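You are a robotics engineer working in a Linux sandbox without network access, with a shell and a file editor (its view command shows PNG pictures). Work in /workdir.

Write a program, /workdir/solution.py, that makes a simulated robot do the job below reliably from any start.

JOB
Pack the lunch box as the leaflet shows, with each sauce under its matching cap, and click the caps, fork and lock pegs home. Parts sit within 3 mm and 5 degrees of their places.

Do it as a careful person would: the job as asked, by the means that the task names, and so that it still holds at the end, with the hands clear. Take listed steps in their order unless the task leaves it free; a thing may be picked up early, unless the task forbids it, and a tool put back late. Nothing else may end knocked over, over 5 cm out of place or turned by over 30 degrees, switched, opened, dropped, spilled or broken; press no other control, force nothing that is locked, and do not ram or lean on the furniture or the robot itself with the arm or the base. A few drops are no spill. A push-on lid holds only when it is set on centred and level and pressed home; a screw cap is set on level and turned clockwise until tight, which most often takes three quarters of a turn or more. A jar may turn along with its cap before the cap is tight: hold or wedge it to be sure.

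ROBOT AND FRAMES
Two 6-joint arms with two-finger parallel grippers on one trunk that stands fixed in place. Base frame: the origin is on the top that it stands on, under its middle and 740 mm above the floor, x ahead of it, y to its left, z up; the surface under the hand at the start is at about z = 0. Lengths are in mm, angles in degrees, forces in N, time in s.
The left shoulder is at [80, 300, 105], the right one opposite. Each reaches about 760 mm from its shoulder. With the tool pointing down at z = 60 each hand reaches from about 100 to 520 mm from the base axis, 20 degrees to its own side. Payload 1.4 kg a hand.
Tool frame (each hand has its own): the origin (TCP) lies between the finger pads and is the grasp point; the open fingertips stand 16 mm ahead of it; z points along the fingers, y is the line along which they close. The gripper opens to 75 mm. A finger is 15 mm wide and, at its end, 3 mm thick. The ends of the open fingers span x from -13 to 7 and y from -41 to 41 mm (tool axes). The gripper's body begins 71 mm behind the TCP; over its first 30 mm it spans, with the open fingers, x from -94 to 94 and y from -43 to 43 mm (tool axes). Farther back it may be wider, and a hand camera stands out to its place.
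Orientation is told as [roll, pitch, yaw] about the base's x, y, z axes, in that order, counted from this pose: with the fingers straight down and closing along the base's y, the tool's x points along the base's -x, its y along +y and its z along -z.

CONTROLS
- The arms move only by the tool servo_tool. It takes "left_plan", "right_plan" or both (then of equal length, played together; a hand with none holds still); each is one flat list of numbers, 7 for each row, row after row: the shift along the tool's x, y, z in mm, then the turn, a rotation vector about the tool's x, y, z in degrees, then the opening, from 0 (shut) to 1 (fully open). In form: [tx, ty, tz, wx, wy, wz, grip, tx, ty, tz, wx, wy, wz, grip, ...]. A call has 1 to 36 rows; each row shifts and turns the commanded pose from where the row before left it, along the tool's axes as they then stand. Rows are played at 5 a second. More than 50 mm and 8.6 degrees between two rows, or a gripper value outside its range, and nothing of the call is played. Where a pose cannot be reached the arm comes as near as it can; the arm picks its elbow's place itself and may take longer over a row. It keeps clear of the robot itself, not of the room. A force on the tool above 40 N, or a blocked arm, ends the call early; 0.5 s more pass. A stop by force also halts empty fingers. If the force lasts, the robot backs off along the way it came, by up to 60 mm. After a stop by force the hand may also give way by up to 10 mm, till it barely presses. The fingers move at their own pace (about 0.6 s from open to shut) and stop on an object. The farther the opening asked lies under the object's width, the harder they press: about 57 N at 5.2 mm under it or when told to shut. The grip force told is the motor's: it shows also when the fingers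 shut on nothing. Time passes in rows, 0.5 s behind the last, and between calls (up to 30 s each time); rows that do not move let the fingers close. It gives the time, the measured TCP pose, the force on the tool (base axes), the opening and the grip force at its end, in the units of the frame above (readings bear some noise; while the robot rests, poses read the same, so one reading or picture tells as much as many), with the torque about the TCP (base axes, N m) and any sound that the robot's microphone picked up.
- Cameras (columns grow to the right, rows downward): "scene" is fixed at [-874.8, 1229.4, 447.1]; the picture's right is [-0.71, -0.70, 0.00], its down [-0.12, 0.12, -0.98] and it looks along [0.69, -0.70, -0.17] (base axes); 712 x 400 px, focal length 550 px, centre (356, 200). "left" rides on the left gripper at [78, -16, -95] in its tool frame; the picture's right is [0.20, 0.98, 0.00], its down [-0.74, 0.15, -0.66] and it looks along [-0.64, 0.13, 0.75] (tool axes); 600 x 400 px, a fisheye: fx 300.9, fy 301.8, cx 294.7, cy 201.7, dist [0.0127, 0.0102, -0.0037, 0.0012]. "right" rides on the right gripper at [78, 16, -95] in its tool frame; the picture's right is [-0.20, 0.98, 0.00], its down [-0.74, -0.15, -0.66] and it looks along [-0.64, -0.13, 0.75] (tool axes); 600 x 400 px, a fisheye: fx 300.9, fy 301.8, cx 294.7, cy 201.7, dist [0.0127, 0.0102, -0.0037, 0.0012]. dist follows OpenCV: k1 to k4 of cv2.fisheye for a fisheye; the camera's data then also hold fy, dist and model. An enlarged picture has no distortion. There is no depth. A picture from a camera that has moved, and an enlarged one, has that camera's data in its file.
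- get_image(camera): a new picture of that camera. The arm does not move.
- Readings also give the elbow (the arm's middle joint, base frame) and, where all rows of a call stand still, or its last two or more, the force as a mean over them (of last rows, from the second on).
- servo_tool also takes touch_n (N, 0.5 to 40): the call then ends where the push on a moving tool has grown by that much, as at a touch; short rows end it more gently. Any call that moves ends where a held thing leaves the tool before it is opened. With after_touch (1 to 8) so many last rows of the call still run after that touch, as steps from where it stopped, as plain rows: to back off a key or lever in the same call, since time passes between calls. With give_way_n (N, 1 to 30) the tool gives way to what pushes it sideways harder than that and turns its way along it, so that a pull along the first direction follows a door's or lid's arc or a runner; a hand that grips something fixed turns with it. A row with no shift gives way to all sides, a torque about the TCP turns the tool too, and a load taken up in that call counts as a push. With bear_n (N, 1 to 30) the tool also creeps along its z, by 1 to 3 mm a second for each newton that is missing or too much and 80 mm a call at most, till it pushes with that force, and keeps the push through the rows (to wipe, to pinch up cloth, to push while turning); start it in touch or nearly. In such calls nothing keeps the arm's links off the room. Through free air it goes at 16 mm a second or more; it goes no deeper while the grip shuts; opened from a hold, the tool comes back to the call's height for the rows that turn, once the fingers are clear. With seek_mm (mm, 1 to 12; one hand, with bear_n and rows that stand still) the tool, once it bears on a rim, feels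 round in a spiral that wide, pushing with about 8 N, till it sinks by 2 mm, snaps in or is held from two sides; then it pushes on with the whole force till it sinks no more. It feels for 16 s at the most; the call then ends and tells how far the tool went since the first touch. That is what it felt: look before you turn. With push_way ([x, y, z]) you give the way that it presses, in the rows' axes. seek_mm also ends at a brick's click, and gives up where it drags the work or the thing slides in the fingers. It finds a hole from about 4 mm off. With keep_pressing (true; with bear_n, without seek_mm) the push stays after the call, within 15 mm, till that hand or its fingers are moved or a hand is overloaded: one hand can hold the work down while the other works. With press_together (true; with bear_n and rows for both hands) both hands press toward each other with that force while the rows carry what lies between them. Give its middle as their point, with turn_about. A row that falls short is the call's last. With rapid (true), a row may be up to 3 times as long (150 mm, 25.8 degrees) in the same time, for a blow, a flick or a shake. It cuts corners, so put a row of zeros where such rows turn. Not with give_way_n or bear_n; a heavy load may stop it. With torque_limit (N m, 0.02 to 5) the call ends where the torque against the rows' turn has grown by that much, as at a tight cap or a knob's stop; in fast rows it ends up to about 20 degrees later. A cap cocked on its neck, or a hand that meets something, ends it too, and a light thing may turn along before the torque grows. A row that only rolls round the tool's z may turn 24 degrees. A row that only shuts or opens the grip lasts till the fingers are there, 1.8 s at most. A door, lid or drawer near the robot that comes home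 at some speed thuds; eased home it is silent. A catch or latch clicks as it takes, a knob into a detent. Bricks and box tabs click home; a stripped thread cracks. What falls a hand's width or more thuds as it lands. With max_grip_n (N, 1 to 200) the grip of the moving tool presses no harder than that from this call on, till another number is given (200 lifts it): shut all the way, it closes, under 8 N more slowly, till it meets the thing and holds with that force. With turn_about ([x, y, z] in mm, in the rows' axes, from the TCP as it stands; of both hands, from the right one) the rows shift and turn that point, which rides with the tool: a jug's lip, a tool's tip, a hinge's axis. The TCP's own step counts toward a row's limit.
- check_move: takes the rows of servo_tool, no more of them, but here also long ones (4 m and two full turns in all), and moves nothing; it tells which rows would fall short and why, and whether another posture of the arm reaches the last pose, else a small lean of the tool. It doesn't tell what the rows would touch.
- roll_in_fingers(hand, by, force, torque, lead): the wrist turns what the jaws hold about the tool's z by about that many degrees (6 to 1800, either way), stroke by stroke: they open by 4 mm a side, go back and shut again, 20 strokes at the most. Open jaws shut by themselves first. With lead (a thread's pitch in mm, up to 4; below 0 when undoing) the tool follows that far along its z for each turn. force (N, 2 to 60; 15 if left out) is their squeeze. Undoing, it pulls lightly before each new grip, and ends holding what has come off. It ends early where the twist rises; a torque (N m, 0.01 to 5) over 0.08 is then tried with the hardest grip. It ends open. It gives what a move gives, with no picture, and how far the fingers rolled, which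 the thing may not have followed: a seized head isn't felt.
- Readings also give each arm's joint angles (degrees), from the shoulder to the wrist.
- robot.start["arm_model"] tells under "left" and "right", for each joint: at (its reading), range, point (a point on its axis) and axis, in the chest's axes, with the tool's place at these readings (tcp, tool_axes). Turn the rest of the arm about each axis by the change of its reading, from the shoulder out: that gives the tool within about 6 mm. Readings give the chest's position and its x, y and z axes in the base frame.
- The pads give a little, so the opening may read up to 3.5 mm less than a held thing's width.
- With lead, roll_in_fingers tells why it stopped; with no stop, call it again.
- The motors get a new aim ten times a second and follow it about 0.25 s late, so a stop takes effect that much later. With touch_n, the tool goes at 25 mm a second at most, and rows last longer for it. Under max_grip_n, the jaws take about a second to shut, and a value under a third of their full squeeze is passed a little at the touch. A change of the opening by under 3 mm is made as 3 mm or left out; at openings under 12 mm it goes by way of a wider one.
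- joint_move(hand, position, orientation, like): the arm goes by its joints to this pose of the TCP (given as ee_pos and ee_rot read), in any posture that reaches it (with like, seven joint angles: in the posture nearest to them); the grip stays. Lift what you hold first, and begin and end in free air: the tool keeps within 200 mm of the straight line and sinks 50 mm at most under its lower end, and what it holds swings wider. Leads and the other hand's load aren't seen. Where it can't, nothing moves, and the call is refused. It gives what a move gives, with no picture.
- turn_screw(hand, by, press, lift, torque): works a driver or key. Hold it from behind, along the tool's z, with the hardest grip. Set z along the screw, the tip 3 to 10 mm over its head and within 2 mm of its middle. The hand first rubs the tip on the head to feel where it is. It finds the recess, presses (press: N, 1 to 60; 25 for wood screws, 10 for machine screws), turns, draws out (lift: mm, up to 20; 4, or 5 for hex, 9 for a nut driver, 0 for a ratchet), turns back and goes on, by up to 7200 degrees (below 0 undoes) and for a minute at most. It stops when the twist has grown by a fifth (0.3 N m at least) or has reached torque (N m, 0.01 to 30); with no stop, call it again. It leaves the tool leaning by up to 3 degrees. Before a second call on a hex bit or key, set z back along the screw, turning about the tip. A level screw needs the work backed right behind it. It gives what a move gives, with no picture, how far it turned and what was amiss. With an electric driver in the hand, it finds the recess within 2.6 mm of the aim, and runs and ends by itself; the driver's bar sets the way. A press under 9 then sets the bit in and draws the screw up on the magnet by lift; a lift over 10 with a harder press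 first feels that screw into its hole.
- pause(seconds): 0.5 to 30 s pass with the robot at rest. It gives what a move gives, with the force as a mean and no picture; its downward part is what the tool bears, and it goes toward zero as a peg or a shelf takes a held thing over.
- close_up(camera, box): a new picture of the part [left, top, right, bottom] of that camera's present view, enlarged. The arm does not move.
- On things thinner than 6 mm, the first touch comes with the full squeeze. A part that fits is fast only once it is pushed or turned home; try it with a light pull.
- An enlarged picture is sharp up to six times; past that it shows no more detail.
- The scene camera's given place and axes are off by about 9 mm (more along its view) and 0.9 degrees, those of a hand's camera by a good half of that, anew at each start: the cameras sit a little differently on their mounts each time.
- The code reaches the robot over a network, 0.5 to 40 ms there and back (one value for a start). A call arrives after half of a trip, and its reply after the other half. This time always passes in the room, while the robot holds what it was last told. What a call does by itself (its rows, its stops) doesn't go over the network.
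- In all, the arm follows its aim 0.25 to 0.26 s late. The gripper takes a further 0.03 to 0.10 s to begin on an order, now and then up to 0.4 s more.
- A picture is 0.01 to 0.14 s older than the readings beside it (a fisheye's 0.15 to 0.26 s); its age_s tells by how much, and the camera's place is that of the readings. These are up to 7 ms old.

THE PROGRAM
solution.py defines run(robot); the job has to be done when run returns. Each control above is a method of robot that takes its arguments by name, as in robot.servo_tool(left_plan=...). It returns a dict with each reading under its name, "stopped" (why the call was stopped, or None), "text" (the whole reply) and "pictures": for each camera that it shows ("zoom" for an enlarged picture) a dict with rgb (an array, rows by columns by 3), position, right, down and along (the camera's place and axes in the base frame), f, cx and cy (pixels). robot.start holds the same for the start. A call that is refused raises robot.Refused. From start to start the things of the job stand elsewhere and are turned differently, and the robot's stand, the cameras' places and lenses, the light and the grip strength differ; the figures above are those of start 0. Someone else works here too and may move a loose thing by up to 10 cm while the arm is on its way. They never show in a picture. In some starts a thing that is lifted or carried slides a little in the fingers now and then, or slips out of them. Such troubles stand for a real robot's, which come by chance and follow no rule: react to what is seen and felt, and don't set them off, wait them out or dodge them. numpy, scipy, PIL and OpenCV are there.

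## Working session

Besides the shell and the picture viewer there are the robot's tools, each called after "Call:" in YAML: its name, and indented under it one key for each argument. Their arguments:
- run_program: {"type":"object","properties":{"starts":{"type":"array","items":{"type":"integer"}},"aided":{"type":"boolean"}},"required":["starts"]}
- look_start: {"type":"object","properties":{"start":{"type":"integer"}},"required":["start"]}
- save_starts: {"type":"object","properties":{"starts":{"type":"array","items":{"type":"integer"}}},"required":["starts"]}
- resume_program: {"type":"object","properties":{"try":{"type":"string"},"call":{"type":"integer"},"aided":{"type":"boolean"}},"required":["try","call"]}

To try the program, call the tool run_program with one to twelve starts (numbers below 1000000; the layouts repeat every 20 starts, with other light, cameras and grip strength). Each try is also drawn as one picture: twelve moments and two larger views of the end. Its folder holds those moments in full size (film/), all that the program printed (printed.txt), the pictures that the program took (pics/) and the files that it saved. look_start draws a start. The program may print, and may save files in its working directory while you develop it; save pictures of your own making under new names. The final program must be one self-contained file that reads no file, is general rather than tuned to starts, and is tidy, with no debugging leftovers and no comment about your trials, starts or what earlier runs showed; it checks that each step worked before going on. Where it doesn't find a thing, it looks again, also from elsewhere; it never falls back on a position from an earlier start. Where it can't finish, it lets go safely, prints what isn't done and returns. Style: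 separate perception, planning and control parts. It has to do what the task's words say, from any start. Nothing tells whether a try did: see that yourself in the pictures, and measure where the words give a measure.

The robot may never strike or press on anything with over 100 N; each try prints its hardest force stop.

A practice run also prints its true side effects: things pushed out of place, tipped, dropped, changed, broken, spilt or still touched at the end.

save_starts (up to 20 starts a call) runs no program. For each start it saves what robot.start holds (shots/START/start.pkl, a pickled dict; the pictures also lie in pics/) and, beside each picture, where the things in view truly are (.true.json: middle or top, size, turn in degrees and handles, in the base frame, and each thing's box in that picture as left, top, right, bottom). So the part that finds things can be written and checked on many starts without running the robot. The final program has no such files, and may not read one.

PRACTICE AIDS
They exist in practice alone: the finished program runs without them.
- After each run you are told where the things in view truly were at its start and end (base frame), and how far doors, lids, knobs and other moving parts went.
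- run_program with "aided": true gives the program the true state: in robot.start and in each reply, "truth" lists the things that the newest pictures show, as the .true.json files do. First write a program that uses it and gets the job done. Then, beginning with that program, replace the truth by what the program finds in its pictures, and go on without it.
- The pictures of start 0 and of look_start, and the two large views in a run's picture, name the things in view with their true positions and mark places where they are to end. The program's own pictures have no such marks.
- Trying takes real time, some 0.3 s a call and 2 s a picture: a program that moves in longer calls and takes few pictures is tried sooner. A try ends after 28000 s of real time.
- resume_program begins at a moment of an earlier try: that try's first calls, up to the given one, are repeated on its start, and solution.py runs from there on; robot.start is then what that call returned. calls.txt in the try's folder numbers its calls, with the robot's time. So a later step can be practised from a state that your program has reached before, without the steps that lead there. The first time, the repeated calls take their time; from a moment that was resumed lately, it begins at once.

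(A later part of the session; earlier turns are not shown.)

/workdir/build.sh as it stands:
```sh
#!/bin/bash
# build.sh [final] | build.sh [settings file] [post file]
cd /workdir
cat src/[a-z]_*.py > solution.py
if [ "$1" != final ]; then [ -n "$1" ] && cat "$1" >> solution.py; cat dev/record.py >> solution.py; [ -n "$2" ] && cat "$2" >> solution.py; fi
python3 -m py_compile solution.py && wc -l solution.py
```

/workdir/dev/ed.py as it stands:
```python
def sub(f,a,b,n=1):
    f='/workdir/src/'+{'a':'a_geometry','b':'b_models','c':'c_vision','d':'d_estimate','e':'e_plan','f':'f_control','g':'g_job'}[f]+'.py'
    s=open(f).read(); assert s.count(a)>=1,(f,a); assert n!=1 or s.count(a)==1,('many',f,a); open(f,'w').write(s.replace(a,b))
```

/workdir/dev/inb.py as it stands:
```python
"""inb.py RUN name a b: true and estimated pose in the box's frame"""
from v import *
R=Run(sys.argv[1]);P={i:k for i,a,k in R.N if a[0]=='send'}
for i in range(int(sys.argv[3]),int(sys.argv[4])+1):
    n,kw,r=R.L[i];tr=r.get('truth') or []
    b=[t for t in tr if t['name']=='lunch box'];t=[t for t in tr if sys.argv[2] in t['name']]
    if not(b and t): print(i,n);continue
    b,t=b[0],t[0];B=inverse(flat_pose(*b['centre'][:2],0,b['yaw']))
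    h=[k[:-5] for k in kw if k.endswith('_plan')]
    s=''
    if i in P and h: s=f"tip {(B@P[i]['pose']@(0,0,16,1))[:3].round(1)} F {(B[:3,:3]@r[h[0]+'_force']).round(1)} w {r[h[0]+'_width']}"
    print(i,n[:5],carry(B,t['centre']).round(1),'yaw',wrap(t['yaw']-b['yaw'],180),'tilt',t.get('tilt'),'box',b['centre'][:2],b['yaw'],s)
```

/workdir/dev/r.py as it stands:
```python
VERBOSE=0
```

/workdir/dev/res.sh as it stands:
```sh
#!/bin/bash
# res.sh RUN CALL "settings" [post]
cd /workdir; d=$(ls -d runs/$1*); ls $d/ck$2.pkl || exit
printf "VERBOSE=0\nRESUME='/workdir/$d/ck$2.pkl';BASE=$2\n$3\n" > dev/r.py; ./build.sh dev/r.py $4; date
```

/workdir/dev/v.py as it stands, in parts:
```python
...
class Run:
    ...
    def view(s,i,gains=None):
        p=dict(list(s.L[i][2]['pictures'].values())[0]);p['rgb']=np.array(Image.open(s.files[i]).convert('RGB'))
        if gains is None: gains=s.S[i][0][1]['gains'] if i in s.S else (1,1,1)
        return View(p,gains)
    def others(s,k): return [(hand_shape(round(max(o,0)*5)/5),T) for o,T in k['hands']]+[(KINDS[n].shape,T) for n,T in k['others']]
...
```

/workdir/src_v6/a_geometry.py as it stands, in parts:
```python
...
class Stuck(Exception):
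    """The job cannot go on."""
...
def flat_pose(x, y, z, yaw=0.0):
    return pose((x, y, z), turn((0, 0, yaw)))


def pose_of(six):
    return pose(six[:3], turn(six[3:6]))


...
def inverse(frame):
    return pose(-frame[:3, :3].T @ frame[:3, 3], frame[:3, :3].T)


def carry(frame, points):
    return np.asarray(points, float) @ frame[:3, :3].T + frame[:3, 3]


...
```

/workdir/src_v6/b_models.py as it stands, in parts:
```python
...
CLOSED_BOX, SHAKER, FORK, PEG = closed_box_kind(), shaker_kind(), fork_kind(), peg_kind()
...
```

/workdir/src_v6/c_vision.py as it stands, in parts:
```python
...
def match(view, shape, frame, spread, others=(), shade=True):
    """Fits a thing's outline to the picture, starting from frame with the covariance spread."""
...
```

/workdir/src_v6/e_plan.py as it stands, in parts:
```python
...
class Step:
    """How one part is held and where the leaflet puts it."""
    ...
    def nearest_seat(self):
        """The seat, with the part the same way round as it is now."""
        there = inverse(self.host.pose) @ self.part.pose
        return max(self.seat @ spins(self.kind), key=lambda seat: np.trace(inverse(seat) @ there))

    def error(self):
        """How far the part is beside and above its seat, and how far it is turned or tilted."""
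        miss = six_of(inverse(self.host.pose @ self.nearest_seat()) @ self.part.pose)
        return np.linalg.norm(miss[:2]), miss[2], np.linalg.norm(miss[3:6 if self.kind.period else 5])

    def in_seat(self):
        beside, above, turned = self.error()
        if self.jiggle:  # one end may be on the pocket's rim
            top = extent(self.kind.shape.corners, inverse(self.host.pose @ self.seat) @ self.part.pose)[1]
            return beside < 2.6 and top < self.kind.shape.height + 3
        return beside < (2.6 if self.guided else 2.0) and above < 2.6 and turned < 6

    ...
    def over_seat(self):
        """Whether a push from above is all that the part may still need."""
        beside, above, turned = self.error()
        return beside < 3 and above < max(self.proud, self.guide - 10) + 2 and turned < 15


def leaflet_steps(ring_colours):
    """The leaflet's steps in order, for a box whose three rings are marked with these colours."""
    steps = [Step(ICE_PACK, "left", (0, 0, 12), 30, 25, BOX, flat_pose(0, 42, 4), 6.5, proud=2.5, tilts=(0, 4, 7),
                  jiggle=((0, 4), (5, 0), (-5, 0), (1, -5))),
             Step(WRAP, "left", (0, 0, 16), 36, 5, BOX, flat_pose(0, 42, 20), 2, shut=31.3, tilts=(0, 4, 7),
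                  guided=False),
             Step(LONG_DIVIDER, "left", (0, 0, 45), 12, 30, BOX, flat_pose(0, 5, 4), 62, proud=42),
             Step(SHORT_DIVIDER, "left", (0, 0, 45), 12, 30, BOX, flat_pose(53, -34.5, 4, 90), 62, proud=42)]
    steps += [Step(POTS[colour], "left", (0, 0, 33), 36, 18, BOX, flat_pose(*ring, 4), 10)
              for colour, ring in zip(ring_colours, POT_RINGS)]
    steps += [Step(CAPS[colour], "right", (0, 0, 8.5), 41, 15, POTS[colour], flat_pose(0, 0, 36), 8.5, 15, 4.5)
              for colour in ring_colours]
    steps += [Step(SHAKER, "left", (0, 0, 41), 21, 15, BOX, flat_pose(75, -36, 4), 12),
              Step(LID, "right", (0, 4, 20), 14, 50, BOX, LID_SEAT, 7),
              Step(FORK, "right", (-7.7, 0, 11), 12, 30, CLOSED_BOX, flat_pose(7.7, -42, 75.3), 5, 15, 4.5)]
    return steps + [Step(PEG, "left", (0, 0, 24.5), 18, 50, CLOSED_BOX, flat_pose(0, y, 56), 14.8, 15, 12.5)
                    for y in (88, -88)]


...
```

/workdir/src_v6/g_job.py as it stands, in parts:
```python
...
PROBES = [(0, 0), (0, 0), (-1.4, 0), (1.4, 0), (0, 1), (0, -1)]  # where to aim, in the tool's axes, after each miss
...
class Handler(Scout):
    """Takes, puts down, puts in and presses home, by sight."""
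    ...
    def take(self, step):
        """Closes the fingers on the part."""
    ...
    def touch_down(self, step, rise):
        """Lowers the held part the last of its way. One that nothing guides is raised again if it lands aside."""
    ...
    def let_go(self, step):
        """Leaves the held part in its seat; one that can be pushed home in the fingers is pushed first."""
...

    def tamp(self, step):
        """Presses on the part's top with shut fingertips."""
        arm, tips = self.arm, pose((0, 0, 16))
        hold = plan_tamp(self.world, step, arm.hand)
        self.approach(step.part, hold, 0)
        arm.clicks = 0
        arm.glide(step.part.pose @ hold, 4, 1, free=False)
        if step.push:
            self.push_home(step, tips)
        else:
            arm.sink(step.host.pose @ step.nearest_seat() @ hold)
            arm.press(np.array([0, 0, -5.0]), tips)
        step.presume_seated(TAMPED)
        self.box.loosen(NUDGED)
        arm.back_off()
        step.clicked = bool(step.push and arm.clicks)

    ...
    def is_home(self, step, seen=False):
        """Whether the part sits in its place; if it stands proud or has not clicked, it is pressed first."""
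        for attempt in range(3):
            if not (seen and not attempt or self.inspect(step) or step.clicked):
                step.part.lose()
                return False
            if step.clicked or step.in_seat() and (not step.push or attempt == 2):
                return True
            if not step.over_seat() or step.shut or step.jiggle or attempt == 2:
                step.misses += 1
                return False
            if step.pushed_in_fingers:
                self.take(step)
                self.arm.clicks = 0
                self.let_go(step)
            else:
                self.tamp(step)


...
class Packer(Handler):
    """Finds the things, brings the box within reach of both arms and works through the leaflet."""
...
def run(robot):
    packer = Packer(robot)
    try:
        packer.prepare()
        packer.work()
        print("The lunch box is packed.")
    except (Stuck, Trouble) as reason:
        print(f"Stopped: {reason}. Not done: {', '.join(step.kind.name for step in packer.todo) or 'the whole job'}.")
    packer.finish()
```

```bash
cd /workdir && python3 dev/inb.py 048_start28 "peg" 1 1 >/dev/null; python3 - <<'E'
import sys; sys.path.insert(0,'/workdir/dev')
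from v import *
R=Run('048_start28');P={i:k for i,a,k in R.N if a[0]=='send'}
for i in [603,605,606,607,608,609,622,625,626,627,628,641,642,643,644,668,675,676,677,679]:
    n,kw,r=R.L[i];tr=r.get('truth') or []
    b=[t for t in tr if t['name']=='lunch box'][0];B=inverse(flat_pose(*b['centre'][:2],0,b['yaw']))
    ts=[t for t in tr if 'peg' in t['name']];t=min(ts,key=lambda t:np.linalg.norm(carry(B,t['centre'])-(0,88,80)))
    print(i,n[:5],t['centre'],carry(B,t['centre']).round(1),t['tilt'],b['centre'],b['yaw'])
E
```

```text
603 get_i [191.0, -89.0, 88.0] [ 0.5 88.8 88. ] 1 [213.0, -3.0, 33.0] 166.0
605 servo [192.0, -90.0, 86.0] [-0.7 89.5 86. ] 1 [213.0, -3.0, 33.0] 166.0
606 servo [192.0, -90.0, 86.0] [-0.7 89.5 86. ] 1 [213.0, -3.0, 33.0] 166.0
607 servo [192.0, -90.0, 86.0] [-0.7 89.5 86. ] 1 [213.0, -3.0, 33.0] 166.0
608 servo [192.0, -90.0, 86.0] [-0.7 89.5 86. ] 1 [213.0, -3.0, 33.0] 166.0
609 get_i [192.0, -90.0, 86.0] [-0.7 89.5 86. ] 1 [213.0, -3.0, 33.0] 166.0
622 get_i [191.0, -89.0, 88.0] [ 0.5 88.8 88. ] 1 [213.0, -3.0, 33.0] 166.0
625 servo [191.0, -90.0, 86.0] [ 0.3 89.7 86. ] 1 [213.0, -3.0, 33.0] 166.0
626 servo [191.0, -89.0, 88.0] [ 0.5 88.8 88. ] 1 [213.0, -3.0, 33.0] 166.0
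627 servo [191.0, -90.0, 86.0] [ 0.3 89.7 86. ] 1 [213.0, -3.0, 33.0] 166.0
628 get_i [191.0, -90.0, 86.0] [ 0.3 89.7 86. ] 1 [213.0, -3.0, 33.0] 166.0
641 get_i [191.0, -91.0, 88.0] [ 0.1 90.7 88. ] 0 [213.0, -3.0, 33.0] 166.0
642 servo [191.0, -91.0, 86.0] [ 0.1 90.7 86. ] 0 [213.0, -3.0, 33.0] 166.0
643 servo [191.0, -91.0, 86.0] [ 0.1 90.7 86. ] 1 [213.0, -3.0, 33.0] 166.0
644 get_i [191.0, -91.0, 86.0] [ 0.1 90.7 86. ] 1 [213.0, -3.0, 33.0] 166.0
668 get_i [191.0, -87.0, 88.0] [ 1.  86.8 88. ] 0 [213.0, -3.0, 33.0] 166.0
675 servo [192.0, -88.0, 80.0] [ 0.8 87.8 80. ] 0 [214.0, -3.0, 33.0] 166.0
676 servo [192.0, -88.0, 78.0] [ 0.8 87.8 78. ] 0 [214.0, -3.0, 33.0] 166.0
677 servo [192.0, -88.0, 76.0] [ 0.8 87.8 76. ] 1 [214.0, -3.0, 33.0] 166.0
679 servo [192.0, -88.0, 71.0] [ 0.8 87.8 71. ] 0 [214.0, -3.0, 33.0] 166.0
```

```bash
cd /workdir && cat > dev/fk.py <<'E'
"""fk.py: the fork's place along the clip as the first look after letting go has it, by prior"""
from v import *
for d in sorted(glob.glob('/workdir/runs/04[0-8]_*')+glob.glob('/workdir/runs/03[6-8]_*')):
    if not os.path.exists(d+'/log.pkl'): continue
    try: R=Run(d.split('/')[-1])
    except Exception as e: continue
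    out=[]
    for i in R.files:
        ks=[k for n,k in R.S.get(i,[]) if n=='fork' and not k['held']];bs=[k for n,k in R.S.get(i,[]) if n=='closed box']
        tr={t['name']:t for t in R.L[i][2].get('truth') or []}
        if not(ks and bs and 'lunch fork' in tr and 'lunch box lid' in tr): continue
        b,t=tr['lunch box lid'],tr['lunch fork'];p=carry(inverse(flat_pose(*b['centre'][:2],0,b['yaw'])),t['centre'])
        if p[2]<78: continue
        kb=bs[0];B=kb['frame']@pose_of(kb['change']);v=R.view(i);seat=flat_pose(7.7,-42,75.3);s=f"{i} T({p[0]-7.7:.1f},{p[2]-81:.0f}):"
        for doubt in ((1,1,1,1,1,1),(3,1,1,1,1,1),(3,1,.5,1,.5,1)):
            m=match(v,FORK.shape,B@seat,np.diag(np.square(doubt))+.1*np.eye(6),R.others(ks[0]))
            s+=f" {m.change[0]:.1f},{m.change[2]:.1f}"
        out.append(s)
        if len(out)>1: break
    if out: print(d.split('/')[-1],' | '.join(out),flush=True)
E
OMP_NUM_THREADS=1 python3 dev/fk.py 2>&1 | tail -40
```

```text
036_start11 635 T(-0.7,1): 0.6,-0.2 0.7,-0.4 0.6,-0.3 | 648 T(0.3,0): 0.4,-0.2 0.5,-0.1 0.4,-0.2
036_start12 618 T(-0.2,1): 0.5,0.0 0.6,-0.2 0.6,-0.1 | 632 T(0.8,-0): 0.2,0.1 0.2,-0.1 0.2,-0.1
036_start13 589 T(0.1,1): 1.0,-1.1 1.1,-1.2 0.7,-0.5 | 602 T(0.1,0): 0.5,-0.6 0.6,-0.8 0.4,-0.5
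037_start14 651 T(-0.7,1): 0.6,2.4 0.7,2.5 0.2,1.4 | 665 T(0.2,0): 0.3,-0.5 0.3,-0.6 0.3,-0.3
037_start15 550 T(0.0,1): 0.4,-0.1 0.4,-0.2 0.4,-0.0 | 564 T(0.0,0): -0.5,-1.2 -0.5,-1.1 -0.2,-1.1
037_start16 671 T(1.0,1): 1.2,2.4 1.3,2.6 0.7,1.5 | 687 T(0.5,0): 1.0,0.6 1.1,0.8 0.9,0.5
038_start17 596 T(0.1,1): 1.0,2.5 1.1,2.7 0.6,1.3 | 609 T(0.1,-0): 0.5,-0.2 0.5,-0.2 0.5,-0.1
038_start18 551 T(0.8,1): 0.8,0.2 0.9,-0.2 0.9,-0.1 | 566 T(0.8,-0): 0.0,0.2 0.0,0.2 0.1,0.0
041_start19 602 T(0.1,1): 0.8,2.9 0.8,3.0 -0.1,0.9 | 615 T(0.1,0): 0.4,0.1 1.0,0.7 0.9,0.3
041_start3 646 T(-0.1,1): 0.2,0.1 0.3,-0.0 0.3,-0.0 | 659 T(-0.1,0): 0.1,-0.2 0.1,-0.1 0.1,0.0
042_start20 588 T(-0.7,1): 0.4,1.6 0.5,1.8 0.6,0.5 | 602 T(-0.7,0): 0.4,0.0 0.4,0.0 0.4,0.1
042_start21 573 T(0.3,1): 0.6,2.2 0.7,2.3 0.2,0.9 | 586 T(0.3,0): 0.5,0.3 0.5,0.4 0.4,0.3
042_start22 666 T(0.8,1): 1.1,-0.6 1.2,-0.8 1.1,-0.4 | 679 T(0.1,0): 0.3,-0.3 0.4,-0.6 0.3,-0.3
042_start24 662 T(0.6,1): 0.3,-0.1 0.3,-0.2 0.4,-0.2 | 676 T(0.8,-0): 0.7,-1.2 0.7,-1.3 0.6,-0.8
042_start25 582 T(0.8,1): -0.1,0.7 -0.2,0.3 -0.2,0.1 | 596 T(0.8,-0): 0.6,0.4 0.8,0.5 0.7,0.3
042_start26 626 T(0.0,1): 0.4,2.5 0.4,2.6 0.1,1.4 | 639 T(0.0,-0): 0.4,-0.3 0.4,-0.3 0.4,-0.2
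048_start23 603 T(0.1,1): 0.5,1.8 0.5,1.8 0.0,0.7 | 616 T(0.1,-0): 0.4,-0.4 0.4,-0.3 0.4,-0.2
048_start27 570 T(-3.7,0): -2.8,-1.1 -2.8,-1.0 -3.0,-0.6 | 586 T(-2.7,0): -2.8,-0.5 -2.9,-0.5 -2.9,-0.4
048_start28 560 T(-0.2,1): 0.4,0.9 0.4,0.9 0.2,0.6 | 573 T(-0.2,-0): 0.6,0.3 0.6,0.3 0.5,0.2
048_start41 580 T(-0.4,1): 0.5,2.3 0.6,2.3 0.1,1.2 | 593 T(-0.4,0): 0.4,0.4 0.4,0.4 0.4,0.3
048_start42 591 T(0.8,1): 1.5,-1.3 1.6,-1.5 1.4,-0.6 | 604 T(0.8,0): 0.7,-0.6 0.7,-0.7 0.3,-0.4
048_start46 568 T(0.7,1): 0.4,1.5 0.4,1.6 0.0,0.9 | 583 T(0.7,-0): 0.8,0.4 1.0,0.6 0.7,0.3
```

```bash
cd /workdir && cat dev/ed.py && python3 - <<'E'
import sys; sys.path.insert(0,'dev')
from ed import sub
sub('e','''              Step(FORK, "right", (-7.7, 0, 11), 12, 30, CLOSED_BOX, flat_pose(7.7, -42, 75.3), 5, 15, 4.5)]
''','''              Step(FORK, "right", (-7.7, 0, 11), 12, 30, CLOSED_BOX, flat_pose(7.7, -42, 75.3), 5, 15, 4.5,
                   guided=False)]
''')
sub('e','''        return beside < 3 and above < max(self.proud, self.guide - 10) + 2 and turned < 15
''','''        return beside < 3 and above < max(self.proud, self.guide - 10) + 2 and turned < 15

    def off_its_catch(self):
        """Whether the part is down in its clip, but has to be slid along it before it can click."""
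        beside, above, turned = self.error()
        return self.push and not self.guided and 1.6 < beside < 10 and above < self.proud and turned < 6
''')
sub('g','''    def tamp(self, step):
''','''    def reseat(self, step):
        """Takes the part where it lies and lets go of it anew, shifted to its seat if nothing guides it there."""
        self.take(step)
        self.arm.clicks = 0
        if not step.guided:
            step.goal = step.nearest_seat()
            self.touch_down(step, 0)
        self.let_go(step)

    def tamp(self, step):
''')
sub('g','''        """Whether the part sits in its place; if it stands proud or has not clicked, it is pressed first."""
        for attempt in range(3):
''','''        """Whether the part sits in its place; if it stands proud or has not clicked, it is pressed first.

        One that stays silent in its seat, however often it is put in anew, is left there.
        """
        for attempt in range(4):
''')
sub('g','''            if step.clicked or step.in_seat() and (not step.push or attempt == 2):
                return True
            if not step.over_seat() or step.shut or step.jiggle or attempt == 2:
                step.misses += 1
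                return False
            if step.pushed_in_fingers:
                self.take(step)
                self.arm.clicks = 0
                self.let_go(step)
            else:
''','''            if step.clicked or step.in_seat() and (not step.push or attempt == 3 and step.misses > 2):
                return True
            if not (step.over_seat() or step.off_its_catch()) or step.shut or step.jiggle or attempt == 3:
                step.misses += 1
                return False
            if step.pushed_in_fingers or step.off_its_catch():
                self.reseat(step)
            else:
''')
sub('g','''        print("The lunch box is packed.")
''','''        silent = ", ".join(step.kind.name for step in packer.steps if step.push and not step.clicked)
        print(f"The lunch box is packed, but no click came from: {silent}." if silent else "The lunch box is packed.")
''')
E
awk 'length>120{print FILENAME": "FNR}' src/*.py; dev/res.sh 048_start27 528 "VERBOSE=1"
```

```text
def sub(f,a,b,n=1):
    f='/workdir/src/'+{'a':'a_geometry','b':'b_models','c':'c_vision','d':'d_estimate','e':'e_plan','f':'f_control','g':'g_job'}[f]+'.py'
    s=open(f).read(); assert s.count(a)>=1,(f,a); assert n!=1 or s.count(a)==1,('many',f,a); open(f,'w').write(s.replace(a,b))
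runs/048_start27/ck528.pkl
2514 solution.py
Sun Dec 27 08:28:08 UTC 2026
```

Call:
resume_program:
  try: "runs/048_start27"
  call: 528
  aided: true

```text
start 27: the program ran to its end; ended at 1062 s after 136 calls; force stops 0; side effects: none; picture: runs/049_start27/film.png
truly, at the start (base frame, mm): lunch box middle [369.0, 86.0, 33.0], turned -170.0 degrees; ice pack middle [426.0, 421.0, 12.0], turned -90.0 degrees; rolled lettuce wrap middle [356.0, 421.0, 20.0], turned -90.0 degrees; long divider middle [296.0, 408.0, 30.0], turned -90.0 degrees; short divider middle [297.0, 273.0, 30.0], turned -90.0 degrees; ketchup pot middle [241.0, 403.0, 26.0], turned -90.0 degrees; mustard pot middle [241.0, 333.0, 26.0], turned -90.0 degrees; mayo pot middle [240.0, 473.0, 26.0], turned -90.0 degrees; mini shaker middle [240.0, 263.0, 29.0], turned -90.0 degrees; lunch box lid middle [314.0, -184.0, 20.0], turned -73.0 degrees; red pot cap middle [298.0, -341.0, 10.0], turned -73.0 degrees; yellow pot cap middle [428.0, -301.0, 10.0], turned -73.0 degrees; white pot cap middle [363.0, -321.0, 10.0], turned -73.0 degrees; lunch fork middle [193.0, -212.0, 17.0], turned -73.0 degrees; lock peg middle [427.0, 274.0, 19.0], turned -90.0 degrees; lock peg middle [362.0, 274.0, 19.0], turned -90.0 degrees
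truly, at the end (base frame, mm): lunch box middle [198.0, 35.0, 33.0], turned 180.0 degrees; lunch box lid middle [198.0, 35.0, 76.0], turned -180.0 degrees; lunch fork middle [190.0, 77.0, 81.0], turned -180.0 degrees; lock peg middle [198.0, -53.0, 71.0], turned -89.0 degrees; lock peg middle [198.0, 123.0, 71.0], turned -73.0 degrees; second lunch tray middle [306.0, -226.0, 7.0], turned -73.0 degrees; first lunch tray middle [334.0, 368.0, 9.0], turned -90.0 degrees; lunch box leaflet middle [607.0, 126.0, 133.0], turned -88.0 degrees
[12@0] fork@10 right 0.96/273 yaw -73 lean 0 roll -0 w 11.2 F 25.4
  down@41 [-0.2 0.1 -0.5 0.1 -0.1 -0.1] F [0.1, 0.6, 4.1] 
  set@46 fork True 0.90/278 [0.4 -0.7 1.3] 
  press@55 8 z 101.5 F [-0.4, -1.6, 7.6] 
  press@56 14 z 100.5 F [0.3, 0.4, 14.3] 
  press@57 20 z 98.5 F [-0.7, 0.2, 20.6] snap
  set@60 fork True 0.84/262 [0.3 0.0 0.6] CLICK
[13@60] lock peg@74 left 1.00/59 yaw -90 lean 11 roll -0 w 16.5 F 52.1
  down@89 [0.4 -0.1 6.4 0.4 0.3 0.0] F [0.4, -1.2, 6.6] 
  press@90 8 z 93.4 F [-0.4, -0.2, 8.3] 
  press@91 14 z 87.8 F [1.0, -0.8, 13.9] snap
  set@96 lock peg True 1.00/57 [0.6 0.4 0.1] CLICK
[14@96] lock peg@106 left 1.00/57 yaw -75 lean 6 roll -0 w 16.5 F 52.5
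  down@122 [-0.3 0.2 5.0 0.2 0.1 0.1] F [1.8, -1.1, 9.0] 
  press@123 8 z 94.6 F [-0.9, -1.0, 9.6] 
  press@124 14 z 89.4 F [-0.1, 0.3, 12.0] snap
  set@129 lock peg True 1.00/57 [1.2 1.1 0.6] CLICK
  set@130 fork True 0.72/222 [0.8 0.3 1.6] CLICK
  set@133 lock peg True 1.00/59 [0.3 0.5 0.3] CLICK
  set@136 lock peg True 0.91/52 [1.0 0.7 0.4] CLICK
```

```bash
cd /workdir && cat > dev/x_fork.py <<'E'
_place = Handler.place
def place(self, step):
    keep = PROBES[0]
    if step.kind is FORK: PROBES[0] = (OFF, 0)
    try: _place(self, step)
    finally: PROBES[0] = keep
Handler.place = place
_close = Packer.carry_out
def carry_out(self, step):
    _close(self, step)
    if step.kind is FORK: raise Stuck('test over')
Packer.carry_out = carry_out
E
dev/res.sh 048_start27 528 "VERBOSE=1;OFF=4" dev/x_fork.py
```

```text
runs/048_start27/ck528.pkl
2526 solution.py
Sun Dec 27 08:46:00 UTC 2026
```

Call:
resume_program:
  try: "runs/048_start27"
  call: 528
  aided: true

```text
start 27: the program ran to its end; ended at 983 s after 73 calls; force stops 0; side effects: none; picture: runs/050_start27/film.png
truly, at the start (base frame, mm): lunch box middle [369.0, 86.0, 33.0], turned -170.0 degrees; ice pack middle [426.0, 421.0, 12.0], turned -90.0 degrees; rolled lettuce wrap middle [356.0, 421.0, 20.0], turned -90.0 degrees; long divider middle [296.0, 408.0, 30.0], turned -90.0 degrees; short divider middle [297.0, 273.0, 30.0], turned -90.0 degrees; ketchup pot middle [241.0, 403.0, 26.0], turned -90.0 degrees; mustard pot middle [241.0, 333.0, 26.0], turned -90.0 degrees; mayo pot middle [240.0, 473.0, 26.0], turned -90.0 degrees; mini shaker middle [240.0, 263.0, 29.0], turned -90.0 degrees; lunch box lid middle [314.0, -184.0, 20.0], turned -73.0 degrees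; red pot cap middle [298.0, -341.0, 10.0], turned -73.0 degrees; yellow pot cap middle [428.0, -301.0, 10.0], turned -73.0 degrees; white pot cap middle [363.0, -321.0, 10.0], turned -73.0 degrees; lunch fork middle [193.0, -212.0, 17.0], turned -73.0 degrees; lock peg middle [427.0, 274.0, 19.0], turned -90.0 degrees; lock peg middle [362.0, 274.0, 19.0], turned -90.0 degrees
truly, at the end (base frame, mm): lunch box middle [199.0, 36.0, 33.0], turned 180.0 degrees; lunch box lid middle [199.0, 36.0, 76.0], turned 180.0 degrees; lunch fork middle [191.0, 78.0, 81.0], turned -180.0 degrees; lock peg middle [427.0, 274.0, 19.0], turned -90.0 degrees; lock peg middle [362.0, 274.0, 19.0], turned -90.0 degrees; first lunch tray middle [334.0, 368.0, 9.0], turned -90.0 degrees; second lunch tray middle [306.0, -226.0, 7.0], turned -73.0 degrees; green napkin middle [271.0, 657.0, 17.0], its own corners [[352.0, 719.0, 1.0], [296.0, 618.0, 1.0], [279.0, 511.0, 0.0], [160.0, 739.0, 1.0]], 40% lying open; lunch box leaflet middle [607.0, 126.0, 133.0], turned -88.0 degrees
[12@0] fork@13 right 0.96/271 yaw -73 lean 0 roll -1 w 11.2 F 25.8
  down@32 [-0.1 -0.3 -1.1 -0.1 0.1 -0.1] F [0.1, 0.4, -0.2] 
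  set@41 fork True 0.92/258 [5.5 -0.3 1.1] 
fork@52 left 0.90/309 yaw -0 lean 0 roll -2 w 11.2 F 24.7
  down@54 [-0.2 0.3 0.9 0.2 -0.1 -0.3] F [0.8, -0.3, 5.5] 
  set@59 fork True 0.92/315 [0.3 0.4 0.6] 
  press@67 8 z 101.9 F [0.5, 0.2, 9.4] 
  press@68 14 z 101.3 F [0.6, -1.0, 15.7] 
  press@69 20 z 100.0 F [0.9, -0.8, 21.1] snap
  set@72 fork True 1.00/280 [0.8 0.6 2.5] CLICK
STUCK test over
```

```bash
cd /workdir && cp -r src/. src_v6/ && echo VERBOSE=0 > dev/r.py; ./build.sh dev/r.py
```

```text
2512 solution.py
```

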